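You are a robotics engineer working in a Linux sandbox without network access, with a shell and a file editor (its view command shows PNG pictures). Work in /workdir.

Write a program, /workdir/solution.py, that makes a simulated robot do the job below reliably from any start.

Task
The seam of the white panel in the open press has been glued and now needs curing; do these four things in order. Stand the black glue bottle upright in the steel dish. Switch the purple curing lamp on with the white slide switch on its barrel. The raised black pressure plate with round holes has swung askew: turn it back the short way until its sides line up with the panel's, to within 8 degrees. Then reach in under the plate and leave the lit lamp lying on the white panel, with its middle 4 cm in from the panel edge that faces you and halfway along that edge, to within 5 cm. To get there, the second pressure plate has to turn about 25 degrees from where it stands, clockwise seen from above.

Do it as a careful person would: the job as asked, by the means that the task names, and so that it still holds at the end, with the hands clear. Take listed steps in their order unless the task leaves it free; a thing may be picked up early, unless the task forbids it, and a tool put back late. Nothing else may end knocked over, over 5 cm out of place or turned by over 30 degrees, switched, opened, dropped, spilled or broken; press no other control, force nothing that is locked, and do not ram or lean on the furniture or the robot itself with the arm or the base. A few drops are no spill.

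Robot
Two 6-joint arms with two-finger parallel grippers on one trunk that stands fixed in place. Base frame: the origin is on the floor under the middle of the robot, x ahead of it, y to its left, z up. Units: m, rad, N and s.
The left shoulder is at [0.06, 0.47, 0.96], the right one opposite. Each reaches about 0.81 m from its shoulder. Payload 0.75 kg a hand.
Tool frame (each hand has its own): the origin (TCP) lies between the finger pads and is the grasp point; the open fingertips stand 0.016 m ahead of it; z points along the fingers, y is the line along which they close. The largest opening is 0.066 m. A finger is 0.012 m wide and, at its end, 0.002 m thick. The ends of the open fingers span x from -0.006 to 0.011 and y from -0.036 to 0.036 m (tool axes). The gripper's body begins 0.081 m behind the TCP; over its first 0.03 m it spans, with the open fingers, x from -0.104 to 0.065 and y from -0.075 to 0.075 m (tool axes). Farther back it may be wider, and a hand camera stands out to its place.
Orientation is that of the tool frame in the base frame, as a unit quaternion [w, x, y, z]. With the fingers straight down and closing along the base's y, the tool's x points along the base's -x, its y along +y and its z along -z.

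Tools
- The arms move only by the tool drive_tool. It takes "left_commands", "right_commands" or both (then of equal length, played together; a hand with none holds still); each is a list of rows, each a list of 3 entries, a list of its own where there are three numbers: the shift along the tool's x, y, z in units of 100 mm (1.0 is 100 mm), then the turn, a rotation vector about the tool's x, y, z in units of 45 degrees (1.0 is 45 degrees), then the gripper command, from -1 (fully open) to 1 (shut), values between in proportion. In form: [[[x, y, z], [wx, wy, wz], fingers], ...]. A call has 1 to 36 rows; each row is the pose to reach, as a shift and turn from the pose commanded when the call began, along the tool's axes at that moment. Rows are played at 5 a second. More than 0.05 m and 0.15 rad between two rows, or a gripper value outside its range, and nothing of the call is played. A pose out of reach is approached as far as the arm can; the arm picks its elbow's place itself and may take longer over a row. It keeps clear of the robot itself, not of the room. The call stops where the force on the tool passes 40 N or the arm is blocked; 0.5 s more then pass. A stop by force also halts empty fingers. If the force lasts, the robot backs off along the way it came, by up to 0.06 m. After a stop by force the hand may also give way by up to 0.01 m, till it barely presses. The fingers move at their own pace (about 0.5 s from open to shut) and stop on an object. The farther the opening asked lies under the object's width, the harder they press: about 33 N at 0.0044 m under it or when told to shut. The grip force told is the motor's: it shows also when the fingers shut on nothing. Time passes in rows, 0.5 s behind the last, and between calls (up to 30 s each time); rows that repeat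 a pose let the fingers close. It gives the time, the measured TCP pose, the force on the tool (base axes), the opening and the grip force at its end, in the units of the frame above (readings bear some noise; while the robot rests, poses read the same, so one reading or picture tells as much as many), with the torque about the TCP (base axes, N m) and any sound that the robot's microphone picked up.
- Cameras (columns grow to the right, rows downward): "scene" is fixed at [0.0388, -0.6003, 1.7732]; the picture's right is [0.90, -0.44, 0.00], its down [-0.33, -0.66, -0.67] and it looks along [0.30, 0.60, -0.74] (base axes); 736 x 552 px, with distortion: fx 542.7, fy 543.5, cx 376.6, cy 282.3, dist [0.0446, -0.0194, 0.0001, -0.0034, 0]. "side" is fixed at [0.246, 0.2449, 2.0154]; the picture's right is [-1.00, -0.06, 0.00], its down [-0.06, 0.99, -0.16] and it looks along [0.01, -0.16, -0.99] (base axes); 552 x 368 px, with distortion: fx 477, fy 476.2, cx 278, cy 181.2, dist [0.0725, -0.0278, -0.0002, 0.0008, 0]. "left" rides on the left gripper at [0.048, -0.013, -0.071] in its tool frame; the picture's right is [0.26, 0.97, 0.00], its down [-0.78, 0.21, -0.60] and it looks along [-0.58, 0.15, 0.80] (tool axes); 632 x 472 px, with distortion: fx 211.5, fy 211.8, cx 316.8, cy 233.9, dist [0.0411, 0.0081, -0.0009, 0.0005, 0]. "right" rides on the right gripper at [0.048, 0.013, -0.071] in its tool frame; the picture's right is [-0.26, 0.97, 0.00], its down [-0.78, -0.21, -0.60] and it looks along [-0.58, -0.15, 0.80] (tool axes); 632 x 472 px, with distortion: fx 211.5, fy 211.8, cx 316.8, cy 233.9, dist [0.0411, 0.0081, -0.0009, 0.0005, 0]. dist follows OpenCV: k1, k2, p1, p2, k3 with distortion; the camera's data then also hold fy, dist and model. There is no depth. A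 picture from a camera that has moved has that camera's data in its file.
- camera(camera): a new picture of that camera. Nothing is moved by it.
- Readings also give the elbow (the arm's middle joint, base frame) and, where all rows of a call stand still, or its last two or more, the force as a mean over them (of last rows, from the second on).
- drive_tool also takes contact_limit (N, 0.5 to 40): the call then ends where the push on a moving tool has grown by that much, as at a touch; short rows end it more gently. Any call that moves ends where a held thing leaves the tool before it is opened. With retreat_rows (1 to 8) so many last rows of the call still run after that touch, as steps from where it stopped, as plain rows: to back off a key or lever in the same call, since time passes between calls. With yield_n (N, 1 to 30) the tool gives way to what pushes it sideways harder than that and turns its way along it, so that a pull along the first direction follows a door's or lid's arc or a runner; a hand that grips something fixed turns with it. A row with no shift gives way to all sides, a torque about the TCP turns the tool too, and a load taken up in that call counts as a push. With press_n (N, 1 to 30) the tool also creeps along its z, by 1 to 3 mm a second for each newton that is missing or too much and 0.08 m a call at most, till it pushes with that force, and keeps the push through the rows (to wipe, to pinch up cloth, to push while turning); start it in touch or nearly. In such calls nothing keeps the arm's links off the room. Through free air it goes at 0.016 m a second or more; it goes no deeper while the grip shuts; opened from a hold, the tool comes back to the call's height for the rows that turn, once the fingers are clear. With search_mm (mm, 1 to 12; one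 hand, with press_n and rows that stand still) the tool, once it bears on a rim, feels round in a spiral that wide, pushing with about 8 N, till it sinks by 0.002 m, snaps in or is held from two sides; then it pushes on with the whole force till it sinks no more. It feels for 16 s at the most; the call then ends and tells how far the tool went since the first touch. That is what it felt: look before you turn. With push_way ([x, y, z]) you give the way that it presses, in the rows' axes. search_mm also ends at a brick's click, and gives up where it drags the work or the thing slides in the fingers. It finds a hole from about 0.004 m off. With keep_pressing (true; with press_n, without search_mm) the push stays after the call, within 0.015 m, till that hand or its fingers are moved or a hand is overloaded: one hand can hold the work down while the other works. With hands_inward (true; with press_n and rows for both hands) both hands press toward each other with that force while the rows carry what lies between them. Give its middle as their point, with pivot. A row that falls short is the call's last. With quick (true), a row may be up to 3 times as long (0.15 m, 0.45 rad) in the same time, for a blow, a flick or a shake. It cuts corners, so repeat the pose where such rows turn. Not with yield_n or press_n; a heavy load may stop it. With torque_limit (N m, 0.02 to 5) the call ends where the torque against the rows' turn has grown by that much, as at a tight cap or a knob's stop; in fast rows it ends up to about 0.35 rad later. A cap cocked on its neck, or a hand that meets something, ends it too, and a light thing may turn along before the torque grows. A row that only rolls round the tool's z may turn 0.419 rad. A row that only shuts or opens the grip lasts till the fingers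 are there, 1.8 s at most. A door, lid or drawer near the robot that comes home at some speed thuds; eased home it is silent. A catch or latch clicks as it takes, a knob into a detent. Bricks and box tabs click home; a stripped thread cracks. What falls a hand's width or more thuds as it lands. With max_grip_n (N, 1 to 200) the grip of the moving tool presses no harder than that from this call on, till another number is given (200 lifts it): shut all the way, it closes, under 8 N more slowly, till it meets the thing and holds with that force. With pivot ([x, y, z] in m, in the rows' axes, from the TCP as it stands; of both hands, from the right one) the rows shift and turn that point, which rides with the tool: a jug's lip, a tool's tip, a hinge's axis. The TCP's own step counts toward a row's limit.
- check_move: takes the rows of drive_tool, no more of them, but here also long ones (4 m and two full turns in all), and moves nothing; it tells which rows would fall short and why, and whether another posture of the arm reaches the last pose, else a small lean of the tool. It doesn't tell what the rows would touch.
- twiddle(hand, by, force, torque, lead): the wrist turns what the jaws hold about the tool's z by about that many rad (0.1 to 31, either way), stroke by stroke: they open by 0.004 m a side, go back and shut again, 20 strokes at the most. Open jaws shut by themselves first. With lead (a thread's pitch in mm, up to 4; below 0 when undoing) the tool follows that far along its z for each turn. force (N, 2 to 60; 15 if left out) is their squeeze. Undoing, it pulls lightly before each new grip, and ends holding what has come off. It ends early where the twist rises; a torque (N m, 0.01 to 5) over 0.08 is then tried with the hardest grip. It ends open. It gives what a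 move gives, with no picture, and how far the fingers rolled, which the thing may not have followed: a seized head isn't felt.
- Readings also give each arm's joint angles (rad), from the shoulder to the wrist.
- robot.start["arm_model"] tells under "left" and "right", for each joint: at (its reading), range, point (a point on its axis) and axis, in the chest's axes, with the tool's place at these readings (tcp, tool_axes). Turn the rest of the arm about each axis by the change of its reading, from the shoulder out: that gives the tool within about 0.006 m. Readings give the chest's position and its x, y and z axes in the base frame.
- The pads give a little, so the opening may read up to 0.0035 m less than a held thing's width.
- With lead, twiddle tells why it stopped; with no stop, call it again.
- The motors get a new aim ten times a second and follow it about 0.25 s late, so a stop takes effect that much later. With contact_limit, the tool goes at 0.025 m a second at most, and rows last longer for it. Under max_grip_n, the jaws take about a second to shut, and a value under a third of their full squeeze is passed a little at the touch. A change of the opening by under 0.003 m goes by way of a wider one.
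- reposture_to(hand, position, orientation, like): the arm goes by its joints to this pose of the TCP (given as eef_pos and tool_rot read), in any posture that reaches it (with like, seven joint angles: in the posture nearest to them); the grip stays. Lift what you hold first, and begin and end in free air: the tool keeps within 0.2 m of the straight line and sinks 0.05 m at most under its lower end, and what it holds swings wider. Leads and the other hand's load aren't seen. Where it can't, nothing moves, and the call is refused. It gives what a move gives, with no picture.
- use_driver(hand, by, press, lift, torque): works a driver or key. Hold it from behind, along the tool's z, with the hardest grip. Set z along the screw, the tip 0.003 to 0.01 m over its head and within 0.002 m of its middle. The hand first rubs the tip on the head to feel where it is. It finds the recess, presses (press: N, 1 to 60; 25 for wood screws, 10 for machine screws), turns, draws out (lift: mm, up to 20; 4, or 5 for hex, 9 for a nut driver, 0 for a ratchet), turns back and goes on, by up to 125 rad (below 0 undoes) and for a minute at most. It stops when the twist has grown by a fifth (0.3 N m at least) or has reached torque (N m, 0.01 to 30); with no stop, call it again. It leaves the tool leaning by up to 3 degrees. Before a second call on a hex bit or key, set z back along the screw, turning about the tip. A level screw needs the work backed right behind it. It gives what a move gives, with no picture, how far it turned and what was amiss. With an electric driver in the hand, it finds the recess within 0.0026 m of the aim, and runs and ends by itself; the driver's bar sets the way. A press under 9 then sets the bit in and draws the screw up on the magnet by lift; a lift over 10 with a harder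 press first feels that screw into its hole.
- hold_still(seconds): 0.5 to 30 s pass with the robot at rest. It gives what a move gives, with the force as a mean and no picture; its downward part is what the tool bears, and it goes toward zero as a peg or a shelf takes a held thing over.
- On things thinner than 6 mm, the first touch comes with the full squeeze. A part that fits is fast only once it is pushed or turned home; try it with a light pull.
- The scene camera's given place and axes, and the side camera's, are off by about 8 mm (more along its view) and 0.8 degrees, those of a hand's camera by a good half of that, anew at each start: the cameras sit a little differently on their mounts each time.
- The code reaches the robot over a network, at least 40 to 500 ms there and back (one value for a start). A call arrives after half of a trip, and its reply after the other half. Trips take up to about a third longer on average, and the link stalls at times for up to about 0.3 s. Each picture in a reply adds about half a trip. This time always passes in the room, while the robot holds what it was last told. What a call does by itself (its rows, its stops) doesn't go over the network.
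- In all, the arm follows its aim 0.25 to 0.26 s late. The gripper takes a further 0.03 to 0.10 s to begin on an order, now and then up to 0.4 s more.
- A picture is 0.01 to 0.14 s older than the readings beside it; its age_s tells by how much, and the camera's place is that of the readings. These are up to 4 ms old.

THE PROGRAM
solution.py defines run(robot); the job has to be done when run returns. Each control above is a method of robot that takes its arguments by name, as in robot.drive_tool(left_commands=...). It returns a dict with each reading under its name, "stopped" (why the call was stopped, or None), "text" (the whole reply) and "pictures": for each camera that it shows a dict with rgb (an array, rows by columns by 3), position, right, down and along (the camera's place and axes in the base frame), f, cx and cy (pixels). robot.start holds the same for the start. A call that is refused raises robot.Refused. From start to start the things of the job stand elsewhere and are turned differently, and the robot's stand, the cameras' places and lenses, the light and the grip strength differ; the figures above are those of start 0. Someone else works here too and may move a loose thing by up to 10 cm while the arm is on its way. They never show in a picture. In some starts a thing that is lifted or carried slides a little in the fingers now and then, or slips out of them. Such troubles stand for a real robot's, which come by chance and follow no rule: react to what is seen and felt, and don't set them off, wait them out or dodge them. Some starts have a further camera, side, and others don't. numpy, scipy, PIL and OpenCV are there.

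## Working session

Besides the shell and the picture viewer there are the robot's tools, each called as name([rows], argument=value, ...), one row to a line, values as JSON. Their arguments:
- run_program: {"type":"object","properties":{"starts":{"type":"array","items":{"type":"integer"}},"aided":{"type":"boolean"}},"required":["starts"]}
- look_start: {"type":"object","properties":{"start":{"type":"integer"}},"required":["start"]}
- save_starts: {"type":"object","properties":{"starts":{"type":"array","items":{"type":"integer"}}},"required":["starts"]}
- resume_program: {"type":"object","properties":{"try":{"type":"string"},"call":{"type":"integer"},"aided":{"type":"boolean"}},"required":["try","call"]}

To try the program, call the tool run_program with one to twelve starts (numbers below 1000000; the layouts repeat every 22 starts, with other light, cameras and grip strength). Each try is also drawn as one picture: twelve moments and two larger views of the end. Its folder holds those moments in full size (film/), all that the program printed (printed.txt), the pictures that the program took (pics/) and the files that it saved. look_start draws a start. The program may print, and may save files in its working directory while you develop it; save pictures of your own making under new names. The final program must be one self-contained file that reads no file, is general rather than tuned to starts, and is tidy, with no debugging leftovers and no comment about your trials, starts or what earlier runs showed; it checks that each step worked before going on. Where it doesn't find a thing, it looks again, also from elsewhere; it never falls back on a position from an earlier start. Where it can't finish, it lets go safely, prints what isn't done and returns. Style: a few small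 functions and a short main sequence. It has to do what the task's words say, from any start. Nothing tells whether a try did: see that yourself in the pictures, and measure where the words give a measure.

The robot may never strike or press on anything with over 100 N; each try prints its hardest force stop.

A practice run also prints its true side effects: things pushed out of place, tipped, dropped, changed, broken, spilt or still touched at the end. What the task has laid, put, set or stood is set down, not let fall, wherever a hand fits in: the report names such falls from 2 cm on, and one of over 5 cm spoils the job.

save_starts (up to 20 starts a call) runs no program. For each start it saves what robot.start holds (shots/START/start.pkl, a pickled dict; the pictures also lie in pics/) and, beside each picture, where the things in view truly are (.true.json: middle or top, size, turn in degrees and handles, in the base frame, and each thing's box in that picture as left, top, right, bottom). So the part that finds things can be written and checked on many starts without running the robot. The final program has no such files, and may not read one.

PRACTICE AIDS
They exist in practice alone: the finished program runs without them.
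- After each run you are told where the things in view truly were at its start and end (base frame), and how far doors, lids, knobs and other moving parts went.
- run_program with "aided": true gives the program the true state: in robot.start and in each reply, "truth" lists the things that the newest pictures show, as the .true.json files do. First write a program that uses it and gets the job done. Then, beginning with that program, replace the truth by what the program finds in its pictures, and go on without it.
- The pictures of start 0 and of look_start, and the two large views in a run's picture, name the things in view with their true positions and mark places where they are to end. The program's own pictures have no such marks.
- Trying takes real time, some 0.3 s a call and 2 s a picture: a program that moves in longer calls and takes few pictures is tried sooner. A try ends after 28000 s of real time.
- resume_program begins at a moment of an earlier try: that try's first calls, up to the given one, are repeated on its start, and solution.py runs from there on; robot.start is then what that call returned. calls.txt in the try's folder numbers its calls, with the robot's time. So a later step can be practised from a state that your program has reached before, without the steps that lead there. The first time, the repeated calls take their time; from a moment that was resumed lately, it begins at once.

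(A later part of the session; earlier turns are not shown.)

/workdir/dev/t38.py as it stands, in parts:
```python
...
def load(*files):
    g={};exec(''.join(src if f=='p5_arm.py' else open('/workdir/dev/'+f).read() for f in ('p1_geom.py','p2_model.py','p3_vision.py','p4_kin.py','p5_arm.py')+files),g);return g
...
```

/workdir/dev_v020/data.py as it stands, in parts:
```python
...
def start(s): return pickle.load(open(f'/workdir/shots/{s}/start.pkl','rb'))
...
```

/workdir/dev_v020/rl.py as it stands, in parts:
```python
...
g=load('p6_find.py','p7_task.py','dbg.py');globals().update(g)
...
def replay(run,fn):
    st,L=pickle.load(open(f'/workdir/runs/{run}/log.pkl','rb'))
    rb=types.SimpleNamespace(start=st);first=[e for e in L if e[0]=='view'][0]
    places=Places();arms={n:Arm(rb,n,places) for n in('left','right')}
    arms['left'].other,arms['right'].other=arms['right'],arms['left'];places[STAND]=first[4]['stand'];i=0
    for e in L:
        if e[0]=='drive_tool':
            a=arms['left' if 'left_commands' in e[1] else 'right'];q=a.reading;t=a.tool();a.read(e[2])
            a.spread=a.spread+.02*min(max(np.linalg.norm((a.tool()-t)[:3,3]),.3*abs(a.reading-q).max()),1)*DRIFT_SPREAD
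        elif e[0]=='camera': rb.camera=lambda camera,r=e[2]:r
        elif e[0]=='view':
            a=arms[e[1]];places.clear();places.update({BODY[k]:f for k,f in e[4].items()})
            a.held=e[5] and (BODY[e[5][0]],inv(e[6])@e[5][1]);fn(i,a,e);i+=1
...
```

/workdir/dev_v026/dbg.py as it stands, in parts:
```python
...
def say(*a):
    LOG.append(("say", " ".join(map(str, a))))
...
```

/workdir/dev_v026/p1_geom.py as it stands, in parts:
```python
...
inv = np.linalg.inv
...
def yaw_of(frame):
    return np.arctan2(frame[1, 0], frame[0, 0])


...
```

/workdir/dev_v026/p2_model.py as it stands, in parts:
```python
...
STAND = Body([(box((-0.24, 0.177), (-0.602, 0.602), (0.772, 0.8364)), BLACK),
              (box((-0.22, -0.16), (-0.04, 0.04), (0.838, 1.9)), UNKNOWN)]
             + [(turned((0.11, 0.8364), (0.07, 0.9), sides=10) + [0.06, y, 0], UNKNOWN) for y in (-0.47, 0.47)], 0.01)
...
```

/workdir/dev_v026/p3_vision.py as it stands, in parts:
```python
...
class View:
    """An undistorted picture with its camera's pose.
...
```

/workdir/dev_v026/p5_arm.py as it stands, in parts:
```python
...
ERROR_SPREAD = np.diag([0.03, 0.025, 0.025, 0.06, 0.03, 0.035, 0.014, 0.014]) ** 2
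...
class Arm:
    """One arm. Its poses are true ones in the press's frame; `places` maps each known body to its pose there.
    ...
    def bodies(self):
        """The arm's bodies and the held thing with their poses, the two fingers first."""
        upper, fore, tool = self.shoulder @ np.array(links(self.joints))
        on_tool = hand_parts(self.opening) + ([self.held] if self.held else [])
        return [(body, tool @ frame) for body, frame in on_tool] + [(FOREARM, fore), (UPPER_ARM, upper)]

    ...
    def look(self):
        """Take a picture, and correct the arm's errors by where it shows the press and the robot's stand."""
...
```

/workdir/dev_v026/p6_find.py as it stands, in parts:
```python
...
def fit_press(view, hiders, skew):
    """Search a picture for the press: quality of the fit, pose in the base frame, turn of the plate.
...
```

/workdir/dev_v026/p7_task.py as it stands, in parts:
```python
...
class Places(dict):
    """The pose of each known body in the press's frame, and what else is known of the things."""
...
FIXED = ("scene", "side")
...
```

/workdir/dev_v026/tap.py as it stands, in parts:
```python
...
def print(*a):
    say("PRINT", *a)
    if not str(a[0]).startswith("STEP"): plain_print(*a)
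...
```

```bash
cd /workdir/dev && export OMP_NUM_THREADS=1 OPENBLAS_NUM_THREADS=1 && cat > t47.py <<'E'
from rl import *
import glob
np.set_printoptions(linewidth=200,suppress=True,precision=1)
runs=[d[14:] for d in sorted(glob.glob('/workdir/runs/02*')) if glob.glob(d+'/log.pkl')]
class Stop(Exception): pass
for run in runs[int(sys.argv[1])::2]:
    out={};cnt={'left':0,'right':0}
    def fn(i,a,e):
        if cnt[a.name]>=4:
            if min(cnt.values())>=4: raise Stop
            return
        got=[];g['debug']=lambda k,*x:got.append(x) if k=='look' else 0
        v=a.look();_,_,before,found,share=got[-1];cnt[a.name]+=1
        out.setdefault(a.name,[]).append((round(found),round(share,2),a.errors*1000))
    try: replay(run,fn)
    except Stop: pass
    print(run,*[f"{n[0]} {o[0][0]} {o[0][1]} {o[0][2][6:]} -> {o[-1][2][6:]} min {min(k[1] for k in o)}" for n,o in out.items()],flush=True)
E
(python t47.py 0 > s1.txt 2>&1 &); timeout 570 python t47.py 1 > s2.txt 2>&1; sleep 5; sort s1.txt s2.txt
```

```text
020_start27 l 264 0.74 [0.3 2.3] -> [-0.1  0.6] min 0.74 r 273 0.92 [-0.6 -4.3] -> [-0.6 -3.1] min 0.86
020_start29 l 262 0.79 [-0.3  2. ] -> [-0.7 -0.1] min 0.73 r 276 0.95 [-0.5  4.6] -> [-0.3  2.5] min 0.77
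020_start31 l 143 0.7 [  8.2 -24.2] -> [-0.2  3.7] min 0.7 r 291 0.86 [-0.9  0.4] -> [-0.6 -1. ] min 0.57
020_start32 l 214 0.73 [-0.5 -6.6] -> [-0.7 -3.8] min 0.73 r 253 0.8 [-0.7 -6.4] -> [-0.3 -2.1] min 0.65
020_start34 l 238 0.71 [0.8 2.9] -> [0.2 1.1] min 0.64 r 299 0.91 [-0.7 -7.6] -> [-0.7 -2.9] min 0.74
020_start35 l 174 0.63 [1.  7.5] -> [1.2 5.2] min 0.58 r 339 0.87 [-0.1 -6.1] -> [ 0.3 -6. ] min 0.35
020_start36 l 237 0.81 [-0.2 -2.6] -> [ 0.1 -2.5] min 0.76 r 262 0.83 [ 0.3 -8.7] -> [ 0.4 -5.2] min 0.71
020_start37 l 219 0.8 [-0.2 -5.3] -> [-0.3 -0.8] min 0.69 r 213 0.85 [-0.7  3.9] -> [-0.1  2.8] min 0.56
020_start42 l 249 0.72 [-0.3  8.3] -> [-0.7  3.1] min 0.67 r 220 0.83 [-1.5  8. ] -> [-1.9  5.1] min 0.66
020_start46 l 213 0.73 [ 8.4 -3.5] -> [8.3 1.7] min 0.6 r 252 0.82 [-0.7 -2.9] -> [-0.4  0.1] min 0.76
021_start29 l 248 0.72 [5.7 0.1] -> [5.1 2.1] min 0.59 r 299 0.86 [-0.4  4.5] -> [-0.1  2.8] min 0.76
021_start31 l 203 0.69 [ 0.2 -3.2] -> [-0.2 -0.1] min 0.69 r 314 0.88 [-0.8  0.6] -> [-1.  -1.7] min 0.58
021_start32 l 260 0.76 [ 0.3 -4.9] -> [ 0.1 -2.1] min 0.71 r 288 0.83 [ 0.1 -5. ] -> [-0.1 -1.6] min 0.67
021_start35 l 186 0.59 [0.5 9.1] -> [0.8 7.2] min 0.57 r 351 0.82 [ 0.1 -5.1] -> [ 0.4 -5.6] min 0.72
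021_start37 l 275 0.77 [-0.1 -1.7] -> [-0.1  1.8] min 0.73 r 277 0.87 [-0.2  4.5] -> [-0.5  4.2] min 0.8
021_start42 l 288 0.79 [5.4 7.7] -> [-0.5  3.4] min 0.74 r 284 0.82 [-1.3  8.9] -> [-1.9  5.3] min 0.65
022_start40 l 281 0.78 [ 0.3 -1.7] -> [ 0.7 -2.8] min 0.65 r 272 0.83 [-0.4 12. ] -> [-1.1  9. ] min 0.65
022_start41 l 244 0.73 [1.4 9.8] -> [0.7 1.9] min 0.73 r 316 0.82 [ 1.2 -2.4] -> [ 0.8 -0.2] min 0.82
022_start43 l 266 0.77 [0.9 7.2] -> [0.4 4.8] min 0.76 r 276 0.83 [0.1 0.7] -> [-0.2 -1.2] min 0.74
022_start44 l 266 0.76 [1.2 6.7] -> [1.1 3.2] min 0.76 r 259 0.82 [ 0.1 11.6] -> [-0.4  5.5] min 0.81
022_start45 l 253 0.72 [ 1.1 -8.7] -> [ 1.4 -4.8] min 0.58 r 283 0.88 [0.4 1.1] -> [-0.1  0.5] min 0.77
022_start47 l 288 0.8 [-0.1 -4.8] -> [ 0.2 -7.1] min 0.69 r 251 0.76 [ 0.8 -3.3] -> [1.6 0.5] min 0.58
022_start48 l 273 0.77 [1.2 4.2] -> [0.6 2. ] min 0.77 r 267 0.87 [0.5 6.1] -> [-0.1  1. ] min 0.67
022_start49 l 243 0.67 [0.9 8.4] -> [0.7 7.3] min 0.67 r 277 0.79 [ 5.5 -1.4] -> [-0.5 -5.4] min 0.74
022_start50 l 258 0.74 [0.6 2. ] -> [ 0.2 -4.5] min 0.54 r 267 0.84 [-0.2  1.5] -> [-0.8  0.8] min 0.64
022_start51 l 282 0.74 [1.2 1. ] -> [0.3 2.2] min 0.74 r 304 0.84 [0.3 3.6] -> [0.5 2.8] min 0.76
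022_start52 l 268 0.78 [-0.3 -6.1] -> [ 0.1 -8.7] min 0.78 r 333 0.89 [ 0.4 -5.3] -> [ 0.6 -5.8] min 0.52
022_start53 l 195 0.64 [-0.5 -2.8] -> [-0.9 -4.4] min 0.64 r 321 0.9 [-1.2 -1.8] -> [-1.3 -1.7] min 0.57
023_start54 l 269 0.76 [ 0.8 -3.2] -> [ 0.7 -1.9] min 0.71 r 282 0.84 [ 0.4 -6. ] -> [ 0.2 -2.4] min 0.68
023_start55 l 260 0.73 [ 1.1 -1.5] -> [ 1.2 -1. ] min 0.69 r 277 0.85 [0.7 0.5] -> [-0.1  1.1] min 0.85
023_start56 l 264 0.73 [1.  1.8] -> [0.5 1.8] min 0.72 r 311 0.85 [  0.  -10.7] -> [ 0.1 -5.1] min 0.73
023_start57 l 189 0.6 [0.9 2.5] -> [ 1.4 -2.2] min 0.6 r 350 0.85 [  0.3 -12.8] -> [  0.6 -13.4] min 0.62
023_start58 l 237 0.71 [  1.1 -10.1] -> [ 0.9 -6.8] min 0.71 r 325 0.81 [ 0.2 -8.4] -> [-0.1 -6.8] min 0.75
023_start59 l 241 0.69 [-1.1 -2.6] -> [-1.1  0.4] min 0.69 r 262 0.8 [-1.4  2.4] -> [-1.3 -1.3] min 0.69
023_start60 l 217 0.64 [0.  5.4] -> [0.1 0.6] min 0.64 r 305 0.87 [-0.1 -6.3] -> [-0.1  1.7] min 0.6
023_start61 l 259 0.78 [ 0.8 -6.3] -> [ 0.5 -1.7] min 0.7 r 305 0.85 [  0.6 -10.4] -> [ 0.4 -2.1] min 0.73
023_start62 l 226 0.69 [ 0.1 -1.2] -> [ -2.6 -10.8] min 0.68 r 291 0.86 [-0.7 12.6] -> [-0.6  6.3] min 0.64
023_start63 l 244 0.75 [ 1.7 13.1] -> [1.4 7.2] min 0.71 r 335 0.83 [1.2 1.8] -> [0.4 3.5] min 0.67
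023_start64 l 257 0.75 [4.3 8.9] -> [-0.6  3.4] min 0.57 r 318 0.88 [-1.5  6.1] -> [-1.8  1.5] min 0.76
023_start65 l 257 0.75 [ 0.7 10.2] -> [0.1 7.5] min 0.71 r 278 0.86 [0.2 0.4] -> [-0.4 -2.1] min 0.77
025_start66 l 260 0.72 [2.  1.5] -> [0.9 2.4] min 0.62 r 274 0.88 [ 0.  10.6] -> [-0.3  4.8] min 0.78
025_start71 l 271 0.76 [1.6 5.3] -> [1.  6.1] min 0.76 r 290 0.81 [1.1 0.6] -> [0.1 1.3] min 0.81
025_start73 l 256 0.74 [-6.  5.] -> [-6.6  7.7] min 0.52 r 274 0.83 [-14.1   5.7] -> [-14.2   6.4] min 0.69
026_start78 l 263 0.8 [-0.1  6.7] -> [0.6 1.2] min 0.59 r 307 0.88 [ 0.  -6.8] -> [-0.5 -1.3] min 0.79
026_start79 l 219 0.67 [1.9 2.5] -> [-0.7 -3. ] min 0.67 r 372 0.86 [ 0.2 -7.9] -> [  0.9 -10.1] min 0.66
026_start80 l 228 0.64 [ -0.7 -11.9] -> [ -1.  -11.8] min 0.64 r 309 0.84 [ -0.2 -13.4] -> [ -0.7 -10.8] min 0.72
026_start81 l 249 0.72 [  0.1 -14.3] -> [ -0.2 -11.7] min 0.71 r 283 0.83 [-0.7 -8.2] -> [ -0.7 -11.3] min 0.69
026_start82 l 215 0.62 [ 2.7 -3.7] -> [ 3.  -9.4] min 0.62 r 306 0.87 [ 18.2 -10.5] -> [18.6 -7.4] min 0.22
026_start83 l 269 0.78 [-0.4 -4. ] -> [-0.4  1.6] min 0.78 r 309 0.91 [15.8 -6.8] -> [15.6  2.6] min 0.52
026_start84 l 232 0.66 [-0.   0.1] -> [ 0.4 -2.5] min 0.64 r 296 0.87 [-0.4 12.5] -> [-0.6  7. ] min 0.74
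026_start85 l 250 0.7 [2.3 5. ] -> [ 2.  -1.6] min 0.62 r 324 0.8 [ 1.6 -5.7] -> [ 0.4 -4.3] min 0.73
026_start86 l 256 0.72 [4.2 6.7] -> [-0.8 16.1] min 0.61 r 317 0.85 [-1.3  5.1] -> [-1.3  1.8] min 0.7
026_start87 l 263 0.77 [1.1 8.2] -> [0.6 4.4] min 0.76 r 275 0.81 [-0.  -1.1] -> [ 0.1 -1.1] min 0.61
026_start93 l 271 0.75 [1.3 6.2] -> [ 0.9 10. ] min 0.75 r 322 0.87 [ 1.1 -0.6] -> [0.  1.3] min 0.82
026_start95 l 278 0.75 [0.1 5. ] -> [-0.2  1.8] min 0.68 r 299 0.85 [-0.4  6.4] -> [-0.1  4.3] min 0.77
```

```bash
cd /workdir && ls runs/026_start82 runs/025_start73 shots | head -80; cat runs/026_start82/printed.txt | head; grep -h '^press' runs/025_start73/say.txt runs/026_start82/say.txt runs/026_start83/say.txt; cd dev; python - <<'E'
import pickle
st,L=pickle.load(open('/workdir/runs/025_start73/log.pkl','rb'))
for t in st['truth']:
    if 'panel' in t['name']: print(t)
v=[e for e in L if e[0]=='view'][0];print(v[4]['stand'])
E
```

```text
runs/025_start73:
calls.txt
film
film.png
log.pkl
pics
printed.txt
say.txt
solution.py

runs/026_start82:
calls.txt
film
film.png
log.pkl
pics
printed.txt
say.txt
solution.py

shots:
0
1
10
11
12
13
14
15
16
17
18
19
2
20
21
22
23
24
25
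26
27
28
29
3
30
31
32
33
34
35
36
37
38
39
4
5
6
7
8
9
Setback: the thing does not get to its place.
Setback: the thing has been moved.
press 138.9 [0.49, -0.05] 24.55
press 82.08 [0.51, -0.01] 25.23
press 198.44 [0.5, -0.01] 25.18
{'name': 'finished cover panel', 'centre': [0.504, -0.057, 0.981], 'size': [0.276, 0.276, 0.009], 'yaw': 0.0, 'tilt': 0, 'foot_top_z': [0.977, 0.986]}
[[ 0.99999868  0.00162189  0.         -0.48968832]
 [-0.00162189  0.99999868  0.          0.05236997]
 [ 0.          0.          1.          0.        ]
 [ 0.          0.          0.          1.        ]]
```

```bash
cd /workdir/dev; python - <<'E'
import json,pickle,glob,numpy as np
T={}
for n in range(40):
    th=json.load(open(f'/workdir/shots/{n}/pics/000_scene.true.json'))['things']
    T[n]=[t['centre'][:2] for t in th if 'panel' in t['name']][0]
for n in range(22): print(n,T[n],T.get(n+22))
E
```

```text
0 [0.504, -0.007] [0.504, -0.007]
1 [0.504, -0.007] [0.504, -0.007]
2 [0.504, -0.057] [0.504, -0.057]
3 [0.554, 0.043] [0.554, 0.043]
4 [0.504, -0.007] [0.504, -0.007]
5 [0.504, 0.043] [0.504, 0.043]
6 [0.504, -0.107] [0.504, -0.107]
7 [0.504, -0.057] [0.504, -0.057]
8 [0.504, -0.007] [0.504, -0.007]
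9 [0.504, -0.207] [0.504, -0.207]
10 [0.504, -0.007] [0.504, -0.007]
11 [0.504, -0.057] [0.504, -0.057]
12 [0.504, -0.007] [0.504, -0.007]
13 [0.554, -0.157] [0.554, -0.157]
14 [0.554, -0.007] [0.554, -0.007]
15 [0.504, -0.007] [0.504, -0.007]
16 [0.504, -0.007] [0.504, -0.007]
17 [0.504, -0.007] [0.504, -0.007]
18 [0.504, -0.007] None
19 [0.604, -0.107] None
20 [0.504, -0.107] None
21 [0.504, -0.007] None
```

save_starts(starts=[40,41,42,43,46,49,64,73,79,80,81,82,83,86,57,62])

```text
shots/40: start.pkl, pics/000_scene.true.json, pics/000_right.true.json, pics/000_left.true.json, pics/000_side.true.json
shots/41: start.pkl, pics/000_scene.true.json, pics/000_right.true.json, pics/000_left.true.json, pics/000_side.true.json
shots/42: start.pkl, pics/000_scene.true.json, pics/000_right.true.json, pics/000_left.true.json, pics/000_side.true.json
shots/43: start.pkl, pics/000_scene.true.json, pics/000_right.true.json, pics/000_left.true.json, pics/000_side.true.json
shots/46: start.pkl, pics/000_scene.true.json, pics/000_right.true.json, pics/000_left.true.json, pics/000_side.true.json
shots/49: start.pkl, pics/000_scene.true.json, pics/000_right.true.json, pics/000_left.true.json, pics/000_side.true.json
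shots/64: start.pkl, pics/000_scene.true.json, pics/000_right.true.json, pics/000_left.true.json, pics/000_side.true.json
shots/73: start.pkl, pics/000_scene.true.json, pics/000_right.true.json, pics/000_left.true.json, pics/000_side.true.json
shots/79: start.pkl, pics/000_scene.true.json, pics/000_right.true.json, pics/000_left.true.json, pics/000_side.true.json
shots/80: start.pkl, pics/000_scene.true.json, pics/000_right.true.json, pics/000_left.true.json, pics/000_side.true.json
shots/81: start.pkl, pics/000_scene.true.json, pics/000_right.true.json, pics/000_left.true.json, pics/000_side.true.json
shots/82: start.pkl, pics/000_scene.true.json, pics/000_right.true.json, pics/000_left.true.json, pics/000_side.true.json
shots/83: start.pkl, pics/000_scene.true.json, pics/000_right.true.json, pics/000_left.true.json, pics/000_side.true.json
shots/86: start.pkl, pics/000_scene.true.json, pics/000_right.true.json, pics/000_left.true.json, pics/000_side.true.json
shots/57: start.pkl, pics/000_scene.true.json, pics/000_right.true.json, pics/000_left.true.json, pics/000_side.true.json
shots/62: start.pkl, pics/000_scene.true.json, pics/000_right.true.json, pics/000_left.true.json, pics/000_side.true.json
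```

```bash
cd /workdir/dev; python - <<'E'
import json,pickle,glob,numpy as np
T={}
for n in range(22):
    th=json.load(open(f'/workdir/shots/{n}/pics/000_scene.true.json'))['things']
    T[n]=[t['centre'][:2] for t in th if 'panel' in t['name']][0]
for d in sorted(glob.glob('/workdir/runs/02*')):
    if not glob.glob(d+'/log.pkl'): continue
    st,L=pickle.load(open(d+'/log.pkl','rb'));v=[e for e in L if e[0]=='view'][0];P=np.linalg.inv(v[4]['stand'])
    n=int(d.split('start')[1]);q=[l for l in open(d+'/say.txt') if l.startswith('press')][-1].split()[1]
    print(d[14:],n%22,'side' in st['pictures'],q,((P[:2,3]-T[n%22])*1000).round(1),round(np.degrees(np.arctan2(P[1,0],P[0,0])),2))
E
```

```text
020_start27 5 True 234.07 [ 0.1 -2.7] -0.16
020_start29 7 True 233.23 [-0.4  2. ] 0.08
020_start31 9 True 221.92 [-0.3 -0.9] -0.04
020_start32 10 True 207.81 [-0.2 -1.1] -0.0
020_start34 12 True 204.54 [-0.4 -0.1] -0.01
020_start35 13 True 192.88 [-0.6  1.1] 0.03
020_start36 14 True 158.07 [ 0.  -0.7] -0.05
020_start37 15 True 191.68 [-0.2  1.3] 0.09
020_start42 20 True 226.18 [-0.2  3.7] 0.16
020_start46 2 True 223.76 [-0.3  0.4] 0.01
021_start29 7 True 233.26 [-0.4  1.9] 0.08
021_start31 9 True 223.34 [-0.3 -0.9] -0.04
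021_start32 10 True 207.8 [-0.2 -1.1] -0.0
021_start35 13 True 192.88 [-0.6  1.1] 0.03
021_start37 15 True 192.21 [-0.2  1.3] 0.09
021_start42 20 True 226.18 [-0.2  3.7] 0.16
022_start40 18 True 203.23 [0.1 1.1] 0.04
022_start41 19 True 154.63 [-0.4  0.6] 0.06
022_start43 21 True 233.64 [ 0.1 -2.8] -0.05
022_start44 0 True 230.7 [ 0.6 -1.3] -0.07
022_start45 1 True 189.42 [ 0.3 -3.3] -0.14
022_start47 3 True 214.28 [-0.3 -9.7] 0.03
022_start48 4 True 231.24 [ 0.6 -2.1] -0.07
022_start49 5 True 220.0 [ 0.8 -0.2] -0.02
022_start50 6 True 199.41 [ 0.5 -0.5] 0.15
022_start51 7 True 183.65 [ 0.3 -0.9] -0.04
022_start52 8 True 206.45 [-0.3 -1.7] 0.14
022_start53 9 True 192.92 [-0.4  0.4] 0.1
023_start54 10 True 217.48 [ 0.  -2.2] -0.07
023_start55 11 True 193.19 [ 0.6 -0.9] 0.01
023_start56 12 True 210.79 [-0.1 -4.1] -0.1
023_start57 13 True 171.33 [ 0.1 -5.5] 0.11
023_start58 14 True 212.7 [-0.1 -2.8] -0.09
023_start59 15 True 206.7 [-0.8 -1.5] 0.13
023_start60 16 True 140.84 [-0.3  3.9] -0.02
023_start61 17 True 220.94 [ 0.2 -2.3] -0.06
023_start62 18 True 227.41 [-0.3  0.6] -0.0
023_start63 19 True 118.9 [-0.   4.1] 0.07
023_start64 20 True 218.21 [-0.6  2.5] 0.18
023_start65 21 True 184.3 [ 0.2 -2.3] -0.03
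025_start66 0 True 243.56 [-0.1 -5.1] -0.18
025_start71 5 True 205.58 [ 0.6 -0.3] -0.1
025_start73 7 True 138.9 [-14.2   5.4] 0.09
026_start78 12 True 211.93 [-0.5  0.3] 0.03
026_start79 13 True 206.27 [-0.5 -2.5] -0.17
026_start80 14 True 221.57 [-0.9 -6.7] 0.02
026_start81 15 True 209.35 [ -0.3 -14.2] 0.02
026_start82 16 True 82.08 [ 2.9 -6.2] 0.05
026_start83 17 True 198.44 [-0.6 -0.5] 0.1
026_start84 18 True 212.37 [-0.3  0.7] 0.02
026_start85 19 True 242.51 [-0.3 -3.7] -0.03
026_start86 20 True 219.51 [-0.3  0.8] 0.09
026_start87 21 True 242.72 [ 0.2 -3. ] -0.14
026_start93 5 True 219.84 [0.6 0.1] 0.03
026_start95 7 True 228.0 [-0.2  3.4] 0.07
```

```bash
cd /workdir/dev; python - <<'E'
import pickle,glob
print([ (n,'side' in pickle.load(open(f'/workdir/shots/{n}/start.pkl','rb'))['pictures']) for n in sorted(int(d[15:]) for d in glob.glob('/workdir/shots/*')) if 'side' not in pickle.load(open(f'/workdir/shots/{n}/start.pkl','rb'))['pictures']])
E
```

```text
[]
```

```bash
cd /workdir/dev && export OMP_NUM_THREADS=1 OPENBLAS_NUM_THREADS=1 && cat > t48.py <<'E'
# first looks: loose against tight base prior
from rl import *
import glob,json
np.set_printoptions(linewidth=200,suppress=True,precision=1)
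T={}
for n in range(22):
    th=json.load(open(f'/workdir/shots/{n}/pics/000_scene.true.json'))['things']
    T[n]=[t['centre'][:2] for t in th if 'panel' in t['name']][0]
runs=[d[14:] for d in sorted(glob.glob('/workdir/runs/02*')) if glob.glob(d+'/log.pkl')]
class Stop(Exception): pass
for run in runs[int(sys.argv[1])::2]:
    out={}
    def fn(i,a,e):
        if a.name in out: raise Stop
        true=(inv(a.places[STAND])[:2,3]-T[int(run.split('start')[1])%22])*1000
        o=[]
        for sx,sy in((.014,.014),(.002,.006)):
            S=ERROR_SPREAD.copy();S[6,6]=sx**2;S[7,7]=sy**2
            a.errors,a.spread,a.calibrated=np.zeros(8),S,False
            got=[];g['debug']=lambda k,*x:got.append(x) if k=='look' else 0
            a.look();_,_,before,found,share=got[-1]
            o.append(f'{found:.0f} {share:.2f} {a.errors[6:]*1000-true}')
        out[a.name]=o
    try: replay(run,fn)
    except Stop: pass
    print(run,*[f"| {n[0]} {o[0]} / {o[1]}" for n,o in out.items()],flush=True)
E
(python t48.py 0 > s1.txt 2>&1 &); timeout 570 python t48.py 1 > s2.txt 2>&1; sleep 8; sort s1.txt s2.txt
```

```text
020_start27 | l 267 0.75 [0.2 4.9] / 263 0.74 [0.2 4.2] | r 272 0.92 [-0.7 -1.6] / 270 0.91 [-0.7  0.1]
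020_start29 | l 262 0.79 [0.1 0. ] / 263 0.79 [ 0.1 -0.7] | r 277 0.95 [-0.2  2.6] / 277 0.95 [-0.1  1. ]
020_start31 | l 143 0.70 [  8.5 -23.4] / 110 0.71 [-0.1 -0.9] | r 291 0.86 [-0.6  1.3] / 292 0.86 [-0.5  1.2]
020_start32 | l 213 0.72 [-0.3 -5.4] / 213 0.73 [-0.3 -3. ] | r 252 0.80 [-0.5 -5.3] / 251 0.80 [-0.4 -3. ]
020_start34 | l 238 0.71 [1.2 3. ] / 236 0.70 [1.1 2. ] | r 298 0.91 [-0.3 -7.5] / 297 0.91 [-0.2 -4.7]
020_start35 | l 175 0.64 [1.6 6.4] / 177 0.64 [1.5 3.4] | r 338 0.87 [ 0.5 -7.2] / 339 0.87 [ 0.5 -5.1]
020_start36 | l 238 0.79 [ 0.  -4.2] / 249 0.82 [ 0.1 -2.6] | r 262 0.83 [ 0.3 -8. ] / 261 0.83 [ 0.3 -4.8]
020_start37 | l 220 0.80 [ 0.1 -6.6] / 219 0.80 [ 0.  -4.5] | r 216 0.86 [-0.5  2.5] / 216 0.86 [-0.4  1.2]
020_start42 | l 247 0.73 [-0.1  4.2] / 226 0.67 [0.  1.4] | r 218 0.82 [-1.2  4.3] / 219 0.82 [-1.1  1.5]
020_start46 | l 237 0.82 [ 0.5 -0.3] / 237 0.82 [ 0.4 -0.3] | r 252 0.82 [-0.4 -3.4] / 254 0.83 [-0.3 -2.1]
021_start29 | l 248 0.72 [ 6.1 -1.8] / 246 0.72 [ 0.2 -1.1] | r 301 0.86 [-0.   2.6] / 296 0.85 [-0.   0.8]
021_start31 | l 205 0.70 [ 0.5 -2.3] / 204 0.70 [ 0.5 -0.8] | r 314 0.88 [-0.5  1.5] / 313 0.87 [-0.4  1.3]
021_start32 | l 261 0.76 [ 0.5 -3.6] / 261 0.76 [ 0.5 -1.4] | r 286 0.82 [ 0.3 -3.9] / 287 0.83 [ 0.3 -1.9]
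021_start35 | l 185 0.59 [1.1 8.2] / 182 0.58 [ 0.6 -1.1] | r 349 0.82 [ 0.7 -6.3] / 349 0.82 [ 0.7 -4.4]
021_start37 | l 276 0.78 [ 0.1 -2.8] / 276 0.77 [ 0.1 -2.2] | r 277 0.87 [-0.   3.2] / 280 0.87 [-0.1  1.4]
021_start42 | l 289 0.79 [5.6 4. ] / 289 0.80 [-0.2  1.5] | r 283 0.82 [-1.1  5.2] / 280 0.82 [-0.9  1.9]
022_start40 | l 279 0.79 [ 0.2 -2. ] / 279 0.78 [ 0.2 -1.8] | r 271 0.83 [-0.5 10.9] / 271 0.83 [-0.5  6. ]
022_start41 | l 246 0.73 [1.8 9.2] / 249 0.73 [1.6 5. ] | r 316 0.82 [ 1.6 -3. ] / 315 0.83 [ 1.4 -2.1]
022_start43 | l 266 0.77 [ 0.8 10.1] / 267 0.77 [0.8 7.1] | r 276 0.83 [-0.   3.5] / 277 0.83 [-0.   3.2]
022_start44 | l 264 0.75 [0.6 8.1] / 267 0.75 [0.5 5. ] | r 260 0.82 [-0.5 13. ] / 256 0.83 [-0.6  8.2]
022_start45 | l 253 0.72 [ 0.8 -5.3] / 250 0.71 [ 0.6 -1.4] | r 280 0.88 [0.1 4.4] / 280 0.88 [0.1 4. ]
022_start47 | l 288 0.80 [0.3 4.9] / 288 0.79 [0.2 6.8] | r 251 0.76 [1.1 6.3] / 249 0.76 [1.1 7.6]
022_start48 | l 275 0.77 [0.6 6.2] / 270 0.77 [0.5 4.5] | r 267 0.87 [-0.1  8.1] / 270 0.87 [-0.1  5.6]
022_start49 | l 237 0.68 [0.2 8.3] / 244 0.68 [0.1 5.1] | r 239 0.70 [5.2 3.6] / 276 0.79 [ 0.2 -1.2]
022_start50 | l 258 0.74 [0.2 2.5] / 256 0.74 [0.1 1.6] | r 268 0.84 [-0.6  2. ] / 265 0.84 [-0.6  1.4]
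022_start51 | l 281 0.74 [0.9 1.9] / 283 0.74 [0.7 1.6] | r 304 0.84 [-0.   4.5] / 303 0.84 [-0.1  3.1]
022_start52 | l 265 0.77 [ 0.  -4.4] / 267 0.76 [-0.  -1.4] | r 333 0.89 [ 0.7 -3.6] / 333 0.89 [ 0.7 -1.6]
022_start53 | l 196 0.64 [-0.1 -3.2] / 196 0.65 [-0.  -1.8] | r 321 0.90 [-0.8 -2.2] / 321 0.90 [-0.7 -1.5]
023_start54 | l 266 0.76 [ 0.7 -0.9] / 267 0.76 [0.7 0.5] | r 282 0.85 [ 0.3 -3.8] / 280 0.84 [ 0.3 -1.4]
023_start55 | l 260 0.73 [ 0.5 -0.6] / 263 0.73 [0.4 0.1] | r 276 0.84 [0.1 1.4] / 276 0.84 [0.  1.1]
023_start56 | l 261 0.74 [1.1 5.9] / 265 0.73 [1.  5.3] | r 310 0.85 [ 0.1 -6.6] / 310 0.86 [ 0.2 -2.5]
023_start57 | l 194 0.62 [0.7 8.1] / 192 0.61 [0.6 6.8] | r 350 0.85 [ 0.2 -7.3] / 352 0.85 [ 0.3 -2.7]
023_start58 | l 240 0.72 [ 1.2 -7.1] / 241 0.71 [ 0.8 -1.4] | r 324 0.80 [ 0.4 -5.7] / 321 0.80 [ 0.4 -2.4]
023_start59 | l 241 0.69 [-0.3 -1. ] / 240 0.69 [-0.2 -0. ] | r 263 0.80 [-0.6  3.9] / 264 0.80 [-0.4  3.2]
023_start60 | l 213 0.63 [0.3 1.4] / 217 0.63 [ 0.3 -0.9] | r 306 0.88 [  0.1 -10.2] / 303 0.87 [ 0.1 -7.7]
023_start61 | l 259 0.77 [ 0.6 -4. ] / 261 0.78 [ 0.4 -0.8] | r 304 0.85 [ 0.4 -8.2] / 307 0.84 [ 0.3 -4.1]
023_start62 | l 225 0.69 [ 0.4 -1.5] / 227 0.70 [ 0.4 -1.3] | r 291 0.86 [-0.3 12. ] / 294 0.87 [-0.3  6.9]
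023_start63 | l 244 0.75 [1.8 9.1] / 239 0.75 [1.5 3.1] | r 332 0.83 [ 1.2 -2.4] / 333 0.83 [ 1. -3.]
023_start64 | l 259 0.75 [5.  6.5] / 253 0.75 [-0.1  3. ] | r 318 0.88 [-0.8  3.6] / 318 0.88 [-0.7  1.4]
023_start65 | l 250 0.72 [ 0.5 12.9] / 254 0.73 [0.4 7.6] | r 278 0.85 [-0.   2.7] / 279 0.85 [-0.   2.5]
025_start66 | l 257 0.72 [2.1 6.6] / 261 0.73 [1.9 6.1] | r 274 0.88 [ 0.1 15.7] / 274 0.88 [ 0.  11.4]
025_start71 | l 270 0.76 [1.  5.7] / 272 0.77 [0.8 3.7] | r 290 0.81 [0.5 1. ] / 290 0.81 [0.4 0.6]
025_start73 | l 256 0.74 [ 8.2 -1. ] / 258 0.75 [ 8.8 -2.7] | r 274 0.83 [0.1 0.3] / 272 0.84 [18.1  0.2]
026_start78 | l 264 0.80 [0.4 6.8] / 257 0.79 [0.5 2.6] | r 303 0.89 [17.4 -4.1] / 306 0.89 [ 0.5 -4.5]
026_start79 | l 217 0.67 [2.4 4.9] / 216 0.67 [2.1 3.7] | r 372 0.86 [ 0.6 -5.4] / 373 0.86 [ 0.6 -2.6]
026_start80 | l 228 0.64 [ 0.2 -5.2] / 231 0.65 [0.2 0.4] | r 309 0.84 [ 0.8 -6.6] / 308 0.84 [ 0.8 -1.6]
026_start81 | l 251 0.72 [ 0.4 -0. ] / 248 0.71 [0.2 6.6] | r 284 0.84 [-0.5  6. ] / 278 0.84 [-0.3  9.4]
026_start82 | l 212 0.61 [-0.2  2.6] / 207 0.60 [-0.6  4.3] | r 299 0.85 [ 0.3 -7.9] / 297 0.85 [-0.1 -2.6]
026_start83 | l 269 0.78 [ 0.2 -3.5] / 270 0.78 [ 0.2 -1.8] | r 301 0.89 [ 0.7 -9.2] / 302 0.88 [ 0.7 -5.5]
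026_start84 | l 231 0.66 [ 0.2 -0.7] / 229 0.65 [ 0.2 -0.6] | r 297 0.87 [-0.1 11.8] / 296 0.87 [-0.1  6.6]
026_start85 | l 251 0.70 [2.6 8.8] / 245 0.71 [2.2 6.6] | r 323 0.79 [ 1.9 -2. ] / 318 0.79 [ 1.7 -0. ]
026_start86 | l 256 0.72 [4.6 5.9] / 256 0.73 [0.1 3.6] | r 314 0.85 [-0.9  4.3] / 314 0.85 [-0.8  2.5]
026_start87 | l 265 0.77 [ 0.9 11.2] / 269 0.78 [0.9 7.8] | r 274 0.81 [-0.2  1.9] / 272 0.81 [-0.2  2.3]
026_start93 | l 271 0.75 [0.7 6. ] / 270 0.75 [0.5 3.8] | r 322 0.87 [ 0.5 -0.7] / 321 0.87 [ 0.4 -0.5]
026_start95 | l 278 0.75 [0.2 1.6] / 279 0.75 [ 0.2 -0.6] | r 298 0.85 [-0.2  3. ] / 298 0.85 [-0.2  0.5]
```

```bash
cd /workdir/dev && export OMP_NUM_THREADS=1 OPENBLAS_NUM_THREADS=1 && cat > t49.py <<'E'
# fixed camera fits against the truth
from mock import *
import glob,types,pickle
g=load('p6_find.py','p7_task.py','dbg.py');globals().update(g)
np.set_printoptions(linewidth=200,suppress=True,precision=1)
ns=sorted(int(d[15:]) for d in glob.glob('/workdir/shots/*'))
ns=[int(a) for a in sys.argv[2:]] or ns[int(sys.argv[1])::2]
for n in ns:
    st=start(n);th=json.load(open(f'/workdir/shots/{n}/pics/000_scene.true.json'))['things']
    T=[t['centre'][:2] for t in th if 'panel' in t['name']][0]
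    places=Places();rb=types.SimpleNamespace(start=st);arms=[Arm(rb,k,places) for k in('left','right')]
    hiders=arms[0].bodies()+arms[1].bodies();o=[]
    for name in FIXED:
        q,P,a=fit_press(View(st['pictures'][name]),hiders,.008)
        o.append(f'{name} {q:.0f} {(P[:2,3]-T)*1000} {np.degrees(yaw_of(P)):.2f} {np.degrees(a):.1f}')
    print(f'{n:03d}',*o,flush=True)
E
(python t49.py 0 > s1.txt 2>&1 &); timeout 570 python t49.py 1 > s2.txt 2>&1; sleep 8; sort s1.txt s2.txt
```

```text
000 scene 222 [ 0.4 -1.2] -0.06 24.9 side 172 [-0.2 -8.1] 0.11 25.2
001 scene 184 [-0.1 -2.9] -0.13 25.0 side 167 [-0.2 -1.1] -0.11 25.3
002 scene 126 [ -0.1 -11.9] -0.10 24.8 side 203 [ 0.4 -1.1] -0.09 24.8
003 scene 206 [-0.4 -2.9] -0.10 25.0 side 194 [ 0.3 -0.5] -0.04 25.1
004 scene 203 [ 0.1 -2.6] -0.08 24.9 side 193 [-0.2  0.9] -0.06 25.0
005 scene 142 [ 0.2 -1.4] -0.22 25.3 side 198 [ 0.4 -0.6] -0.02 25.2
006 scene 215 [0.2 2.2] 0.14 25.1 side 191 [0.4 1.3] 0.02 25.1
007 scene 207 [-0.4  0.6] 0.08 25.1 side 192 [-0.4 -1.1] -0.13 25.4
008 scene 195 [0.5 0.9] 0.12 25.4 side 182 [-0.5 -0.9] 0.03 25.1
009 scene 120 [-11. -11.] 0.01 24.8 side 197 [0.1 0.5] 0.04 25.0
010 scene 207 [-0.  -1.8] -0.09 25.0 side 206 [-0.3 -6.4] 0.01 25.8
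011 scene 109 [0.1 2.3] 0.13 26.4 side 205 [0.4 0.1] -0.00 25.0
012 scene 197 [ 0.1 -4.2] -0.15 25.1 side 183 [-0.3 -0.4] -0.00 25.1
013 scene 158 [-0.9  0.2] -0.04 26.0 side 228 [-0.8  0.7] 0.03 25.4
014 scene 159 [-0.3 -0.7] -0.08 25.0 side 194 [-0.3  1. ] -0.08 24.9
015 scene 139 [-25.2 -12.9] 0.08 25.3 side 179 [-0.5 -4.1] 0.01 25.2
016 scene 88 [ 1.9 -7.2] 0.07 25.0 side 58 [ -1.4 -13.3] 0.08 24.8
017 scene 200 [ 0.4 -2.2] -0.08 25.1 side 157 [-0.4 -3.7] 0.08 25.0
018 scene 117 [-0.1 -5.2] 0.00 26.2 side 215 [0.5 0.2] 0.02 24.6
019 scene 215 [-0.   0.6] 0.09 25.3 side 210 [-1.3 -5.5] 0.06 25.8
020 scene 225 [0.  2.2] 0.12 25.2 side 188 [ 0.8 -0.2] -0.03 25.1
021 scene 164 [ 0.3 -2.7] -0.02 25.1 side 189 [-0.4 -3.8] 0.12 25.2
022 scene 212 [ 0.2 -2.7] -0.10 24.8 side 223 [-0.3  0.5] -0.02 25.4
023 scene 233 [-0.4 -7.6] 0.02 25.0 side 211 [ 0.2 -0.5] -0.09 25.1
024 scene 167 [ 0.2 -1.2] -0.04 25.0 side 186 [-0.6 -0.3] 0.07 25.8
025 scene 184 [-0.2 -1. ] 0.01 25.2 side 195 [-0.1 -0.1] -0.04 25.3
026 scene 154 [-0.4 -3.6] -0.21 24.9 side 191 [ 0.3 -0.5] -0.04 25.0
027 scene 236 [ 0.1 -3. ] -0.16 25.0 side 216 [ 0.7 -0.2] -0.03 25.1
028 scene 149 [-0.1  1.7] 0.04 25.1 side 188 [0.7 0.8] -0.01 25.0
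029 scene 233 [-0.3  2. ] 0.07 25.4 side 193 [-0.6 -0.3] -0.04 25.2
030 scene 208 [-0.3  0.4] 0.06 25.2 side 209 [-0.2 -0.5] 0.05 24.8
031 scene 222 [-0.3 -0.9] -0.04 25.0 side 210 [-0.1  0. ] 0.08 25.0
032 scene 201 [ 0.6 -3.1] -0.07 25.1 side 207 [-0.3 -1.1] 0.01 25.3
033 scene 124 [-0.1  1.1] 0.18 26.4 side 185 [-0.1 -0. ] 0.02 25.1
034 scene 199 [-0.3 -5.1] -0.22 24.9 side 206 [-0.4 -0.1] -0.00 25.1
035 scene 155 [-1.5  0.7] 0.10 25.4 side 192 [-0.6  1.2] 0.04 24.9
036 scene 124 [0.5 0.9] -0.08 24.7 side 158 [ 0.1 -0.7] -0.05 25.1
037 scene 193 [-0.3  1.3] 0.09 25.1 side 158 [-0.2 -0.1] 0.00 25.0
038 scene 49 [ 1.5 15.4] -0.07 24.1 side 58 [-13.    6.1] 0.40 25.3
039 scene 137 [ 0.2 -0.9] 0.07 24.7 side 199 [-0.8  0.2] 0.03 25.3
040 scene 124 [-26.1   4.5] 0.18 25.5 side 206 [0.1 1.2] 0.04 25.0
041 scene 154 [-0.4  0.6] 0.05 24.7 side 69 [  0.3 -10. ] 0.11 25.0
042 scene 225 [-0.2  3.7] 0.16 25.2 side 169 [-0.8 -0.1] 0.05 25.0
043 scene 234 [ 0.1 -2.7] -0.04 24.8 side 198 [-0.5  0. ] 0.00 25.1
046 scene 221 [-0.3  0.3] 0.01 25.1 side 168 [-0.3 -0.9] -0.12 25.3
049 scene 217 [ 0.4 -3.1] -0.12 25.1 side 220 [ 0.8 -0.2] -0.02 25.0
057 scene 153 [-0.6 -0.9] 0.06 24.8 side 176 [ 0.1 -6. ] 0.11 25.1
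062 scene 185 [-0.2  2.2] 0.11 25.2 side 225 [-0.4  0.5] 0.01 25.6
064 scene 220 [-0.6  2.5] 0.18 25.1 side 169 [-1.   0.8] 0.05 25.1
073 scene 140 [-14.3   4.7] 0.09 24.6 side 126 [-0. -2.] 0.15 25.3
079 scene 204 [-0.4 -2.1] -0.17 25.1 side 173 [-1.4 -0.6] 0.31 25.0
080 scene 156 [ 0.1 -1.1] -0.04 25.1 side 223 [-0.9 -6.7] 0.02 25.8
081 scene 209 [ -0.3 -14.2] 0.02 25.1 side 133 [ 0.4 -5. ] 0.01 26.3
082 scene 82 [ 2.9 -6.2] 0.06 25.2 side 76 [0.9 5.1] -0.02 25.0
083 scene 160 [ 0.4 -3.3] -0.07 25.5 side 200 [-0.5 -1. ] 0.10 25.2
086 scene 220 [-0.3  0.8] 0.09 25.0 side 152 [-0.9 -3.7] -0.07 24.6
```

```bash
cd /workdir/dev && export OMP_NUM_THREADS=1 OPENBLAS_NUM_THREADS=1 && python rp.py 026_start82 0 1 && cp ../m0.png ../m1.png && python rp.py 026_start84 0 1 && python - <<'E'
from PIL import Image
a,b=Image.open('/workdir/m1.png'),Image.open('/workdir/m0.png');c=Image.new('RGB',(a.width,a.height+b.height));c.paste(a,(0,0));c.paste(b,(0,a.height));c.save('/workdir/m2.png')
E
```

```text
(no output)
```

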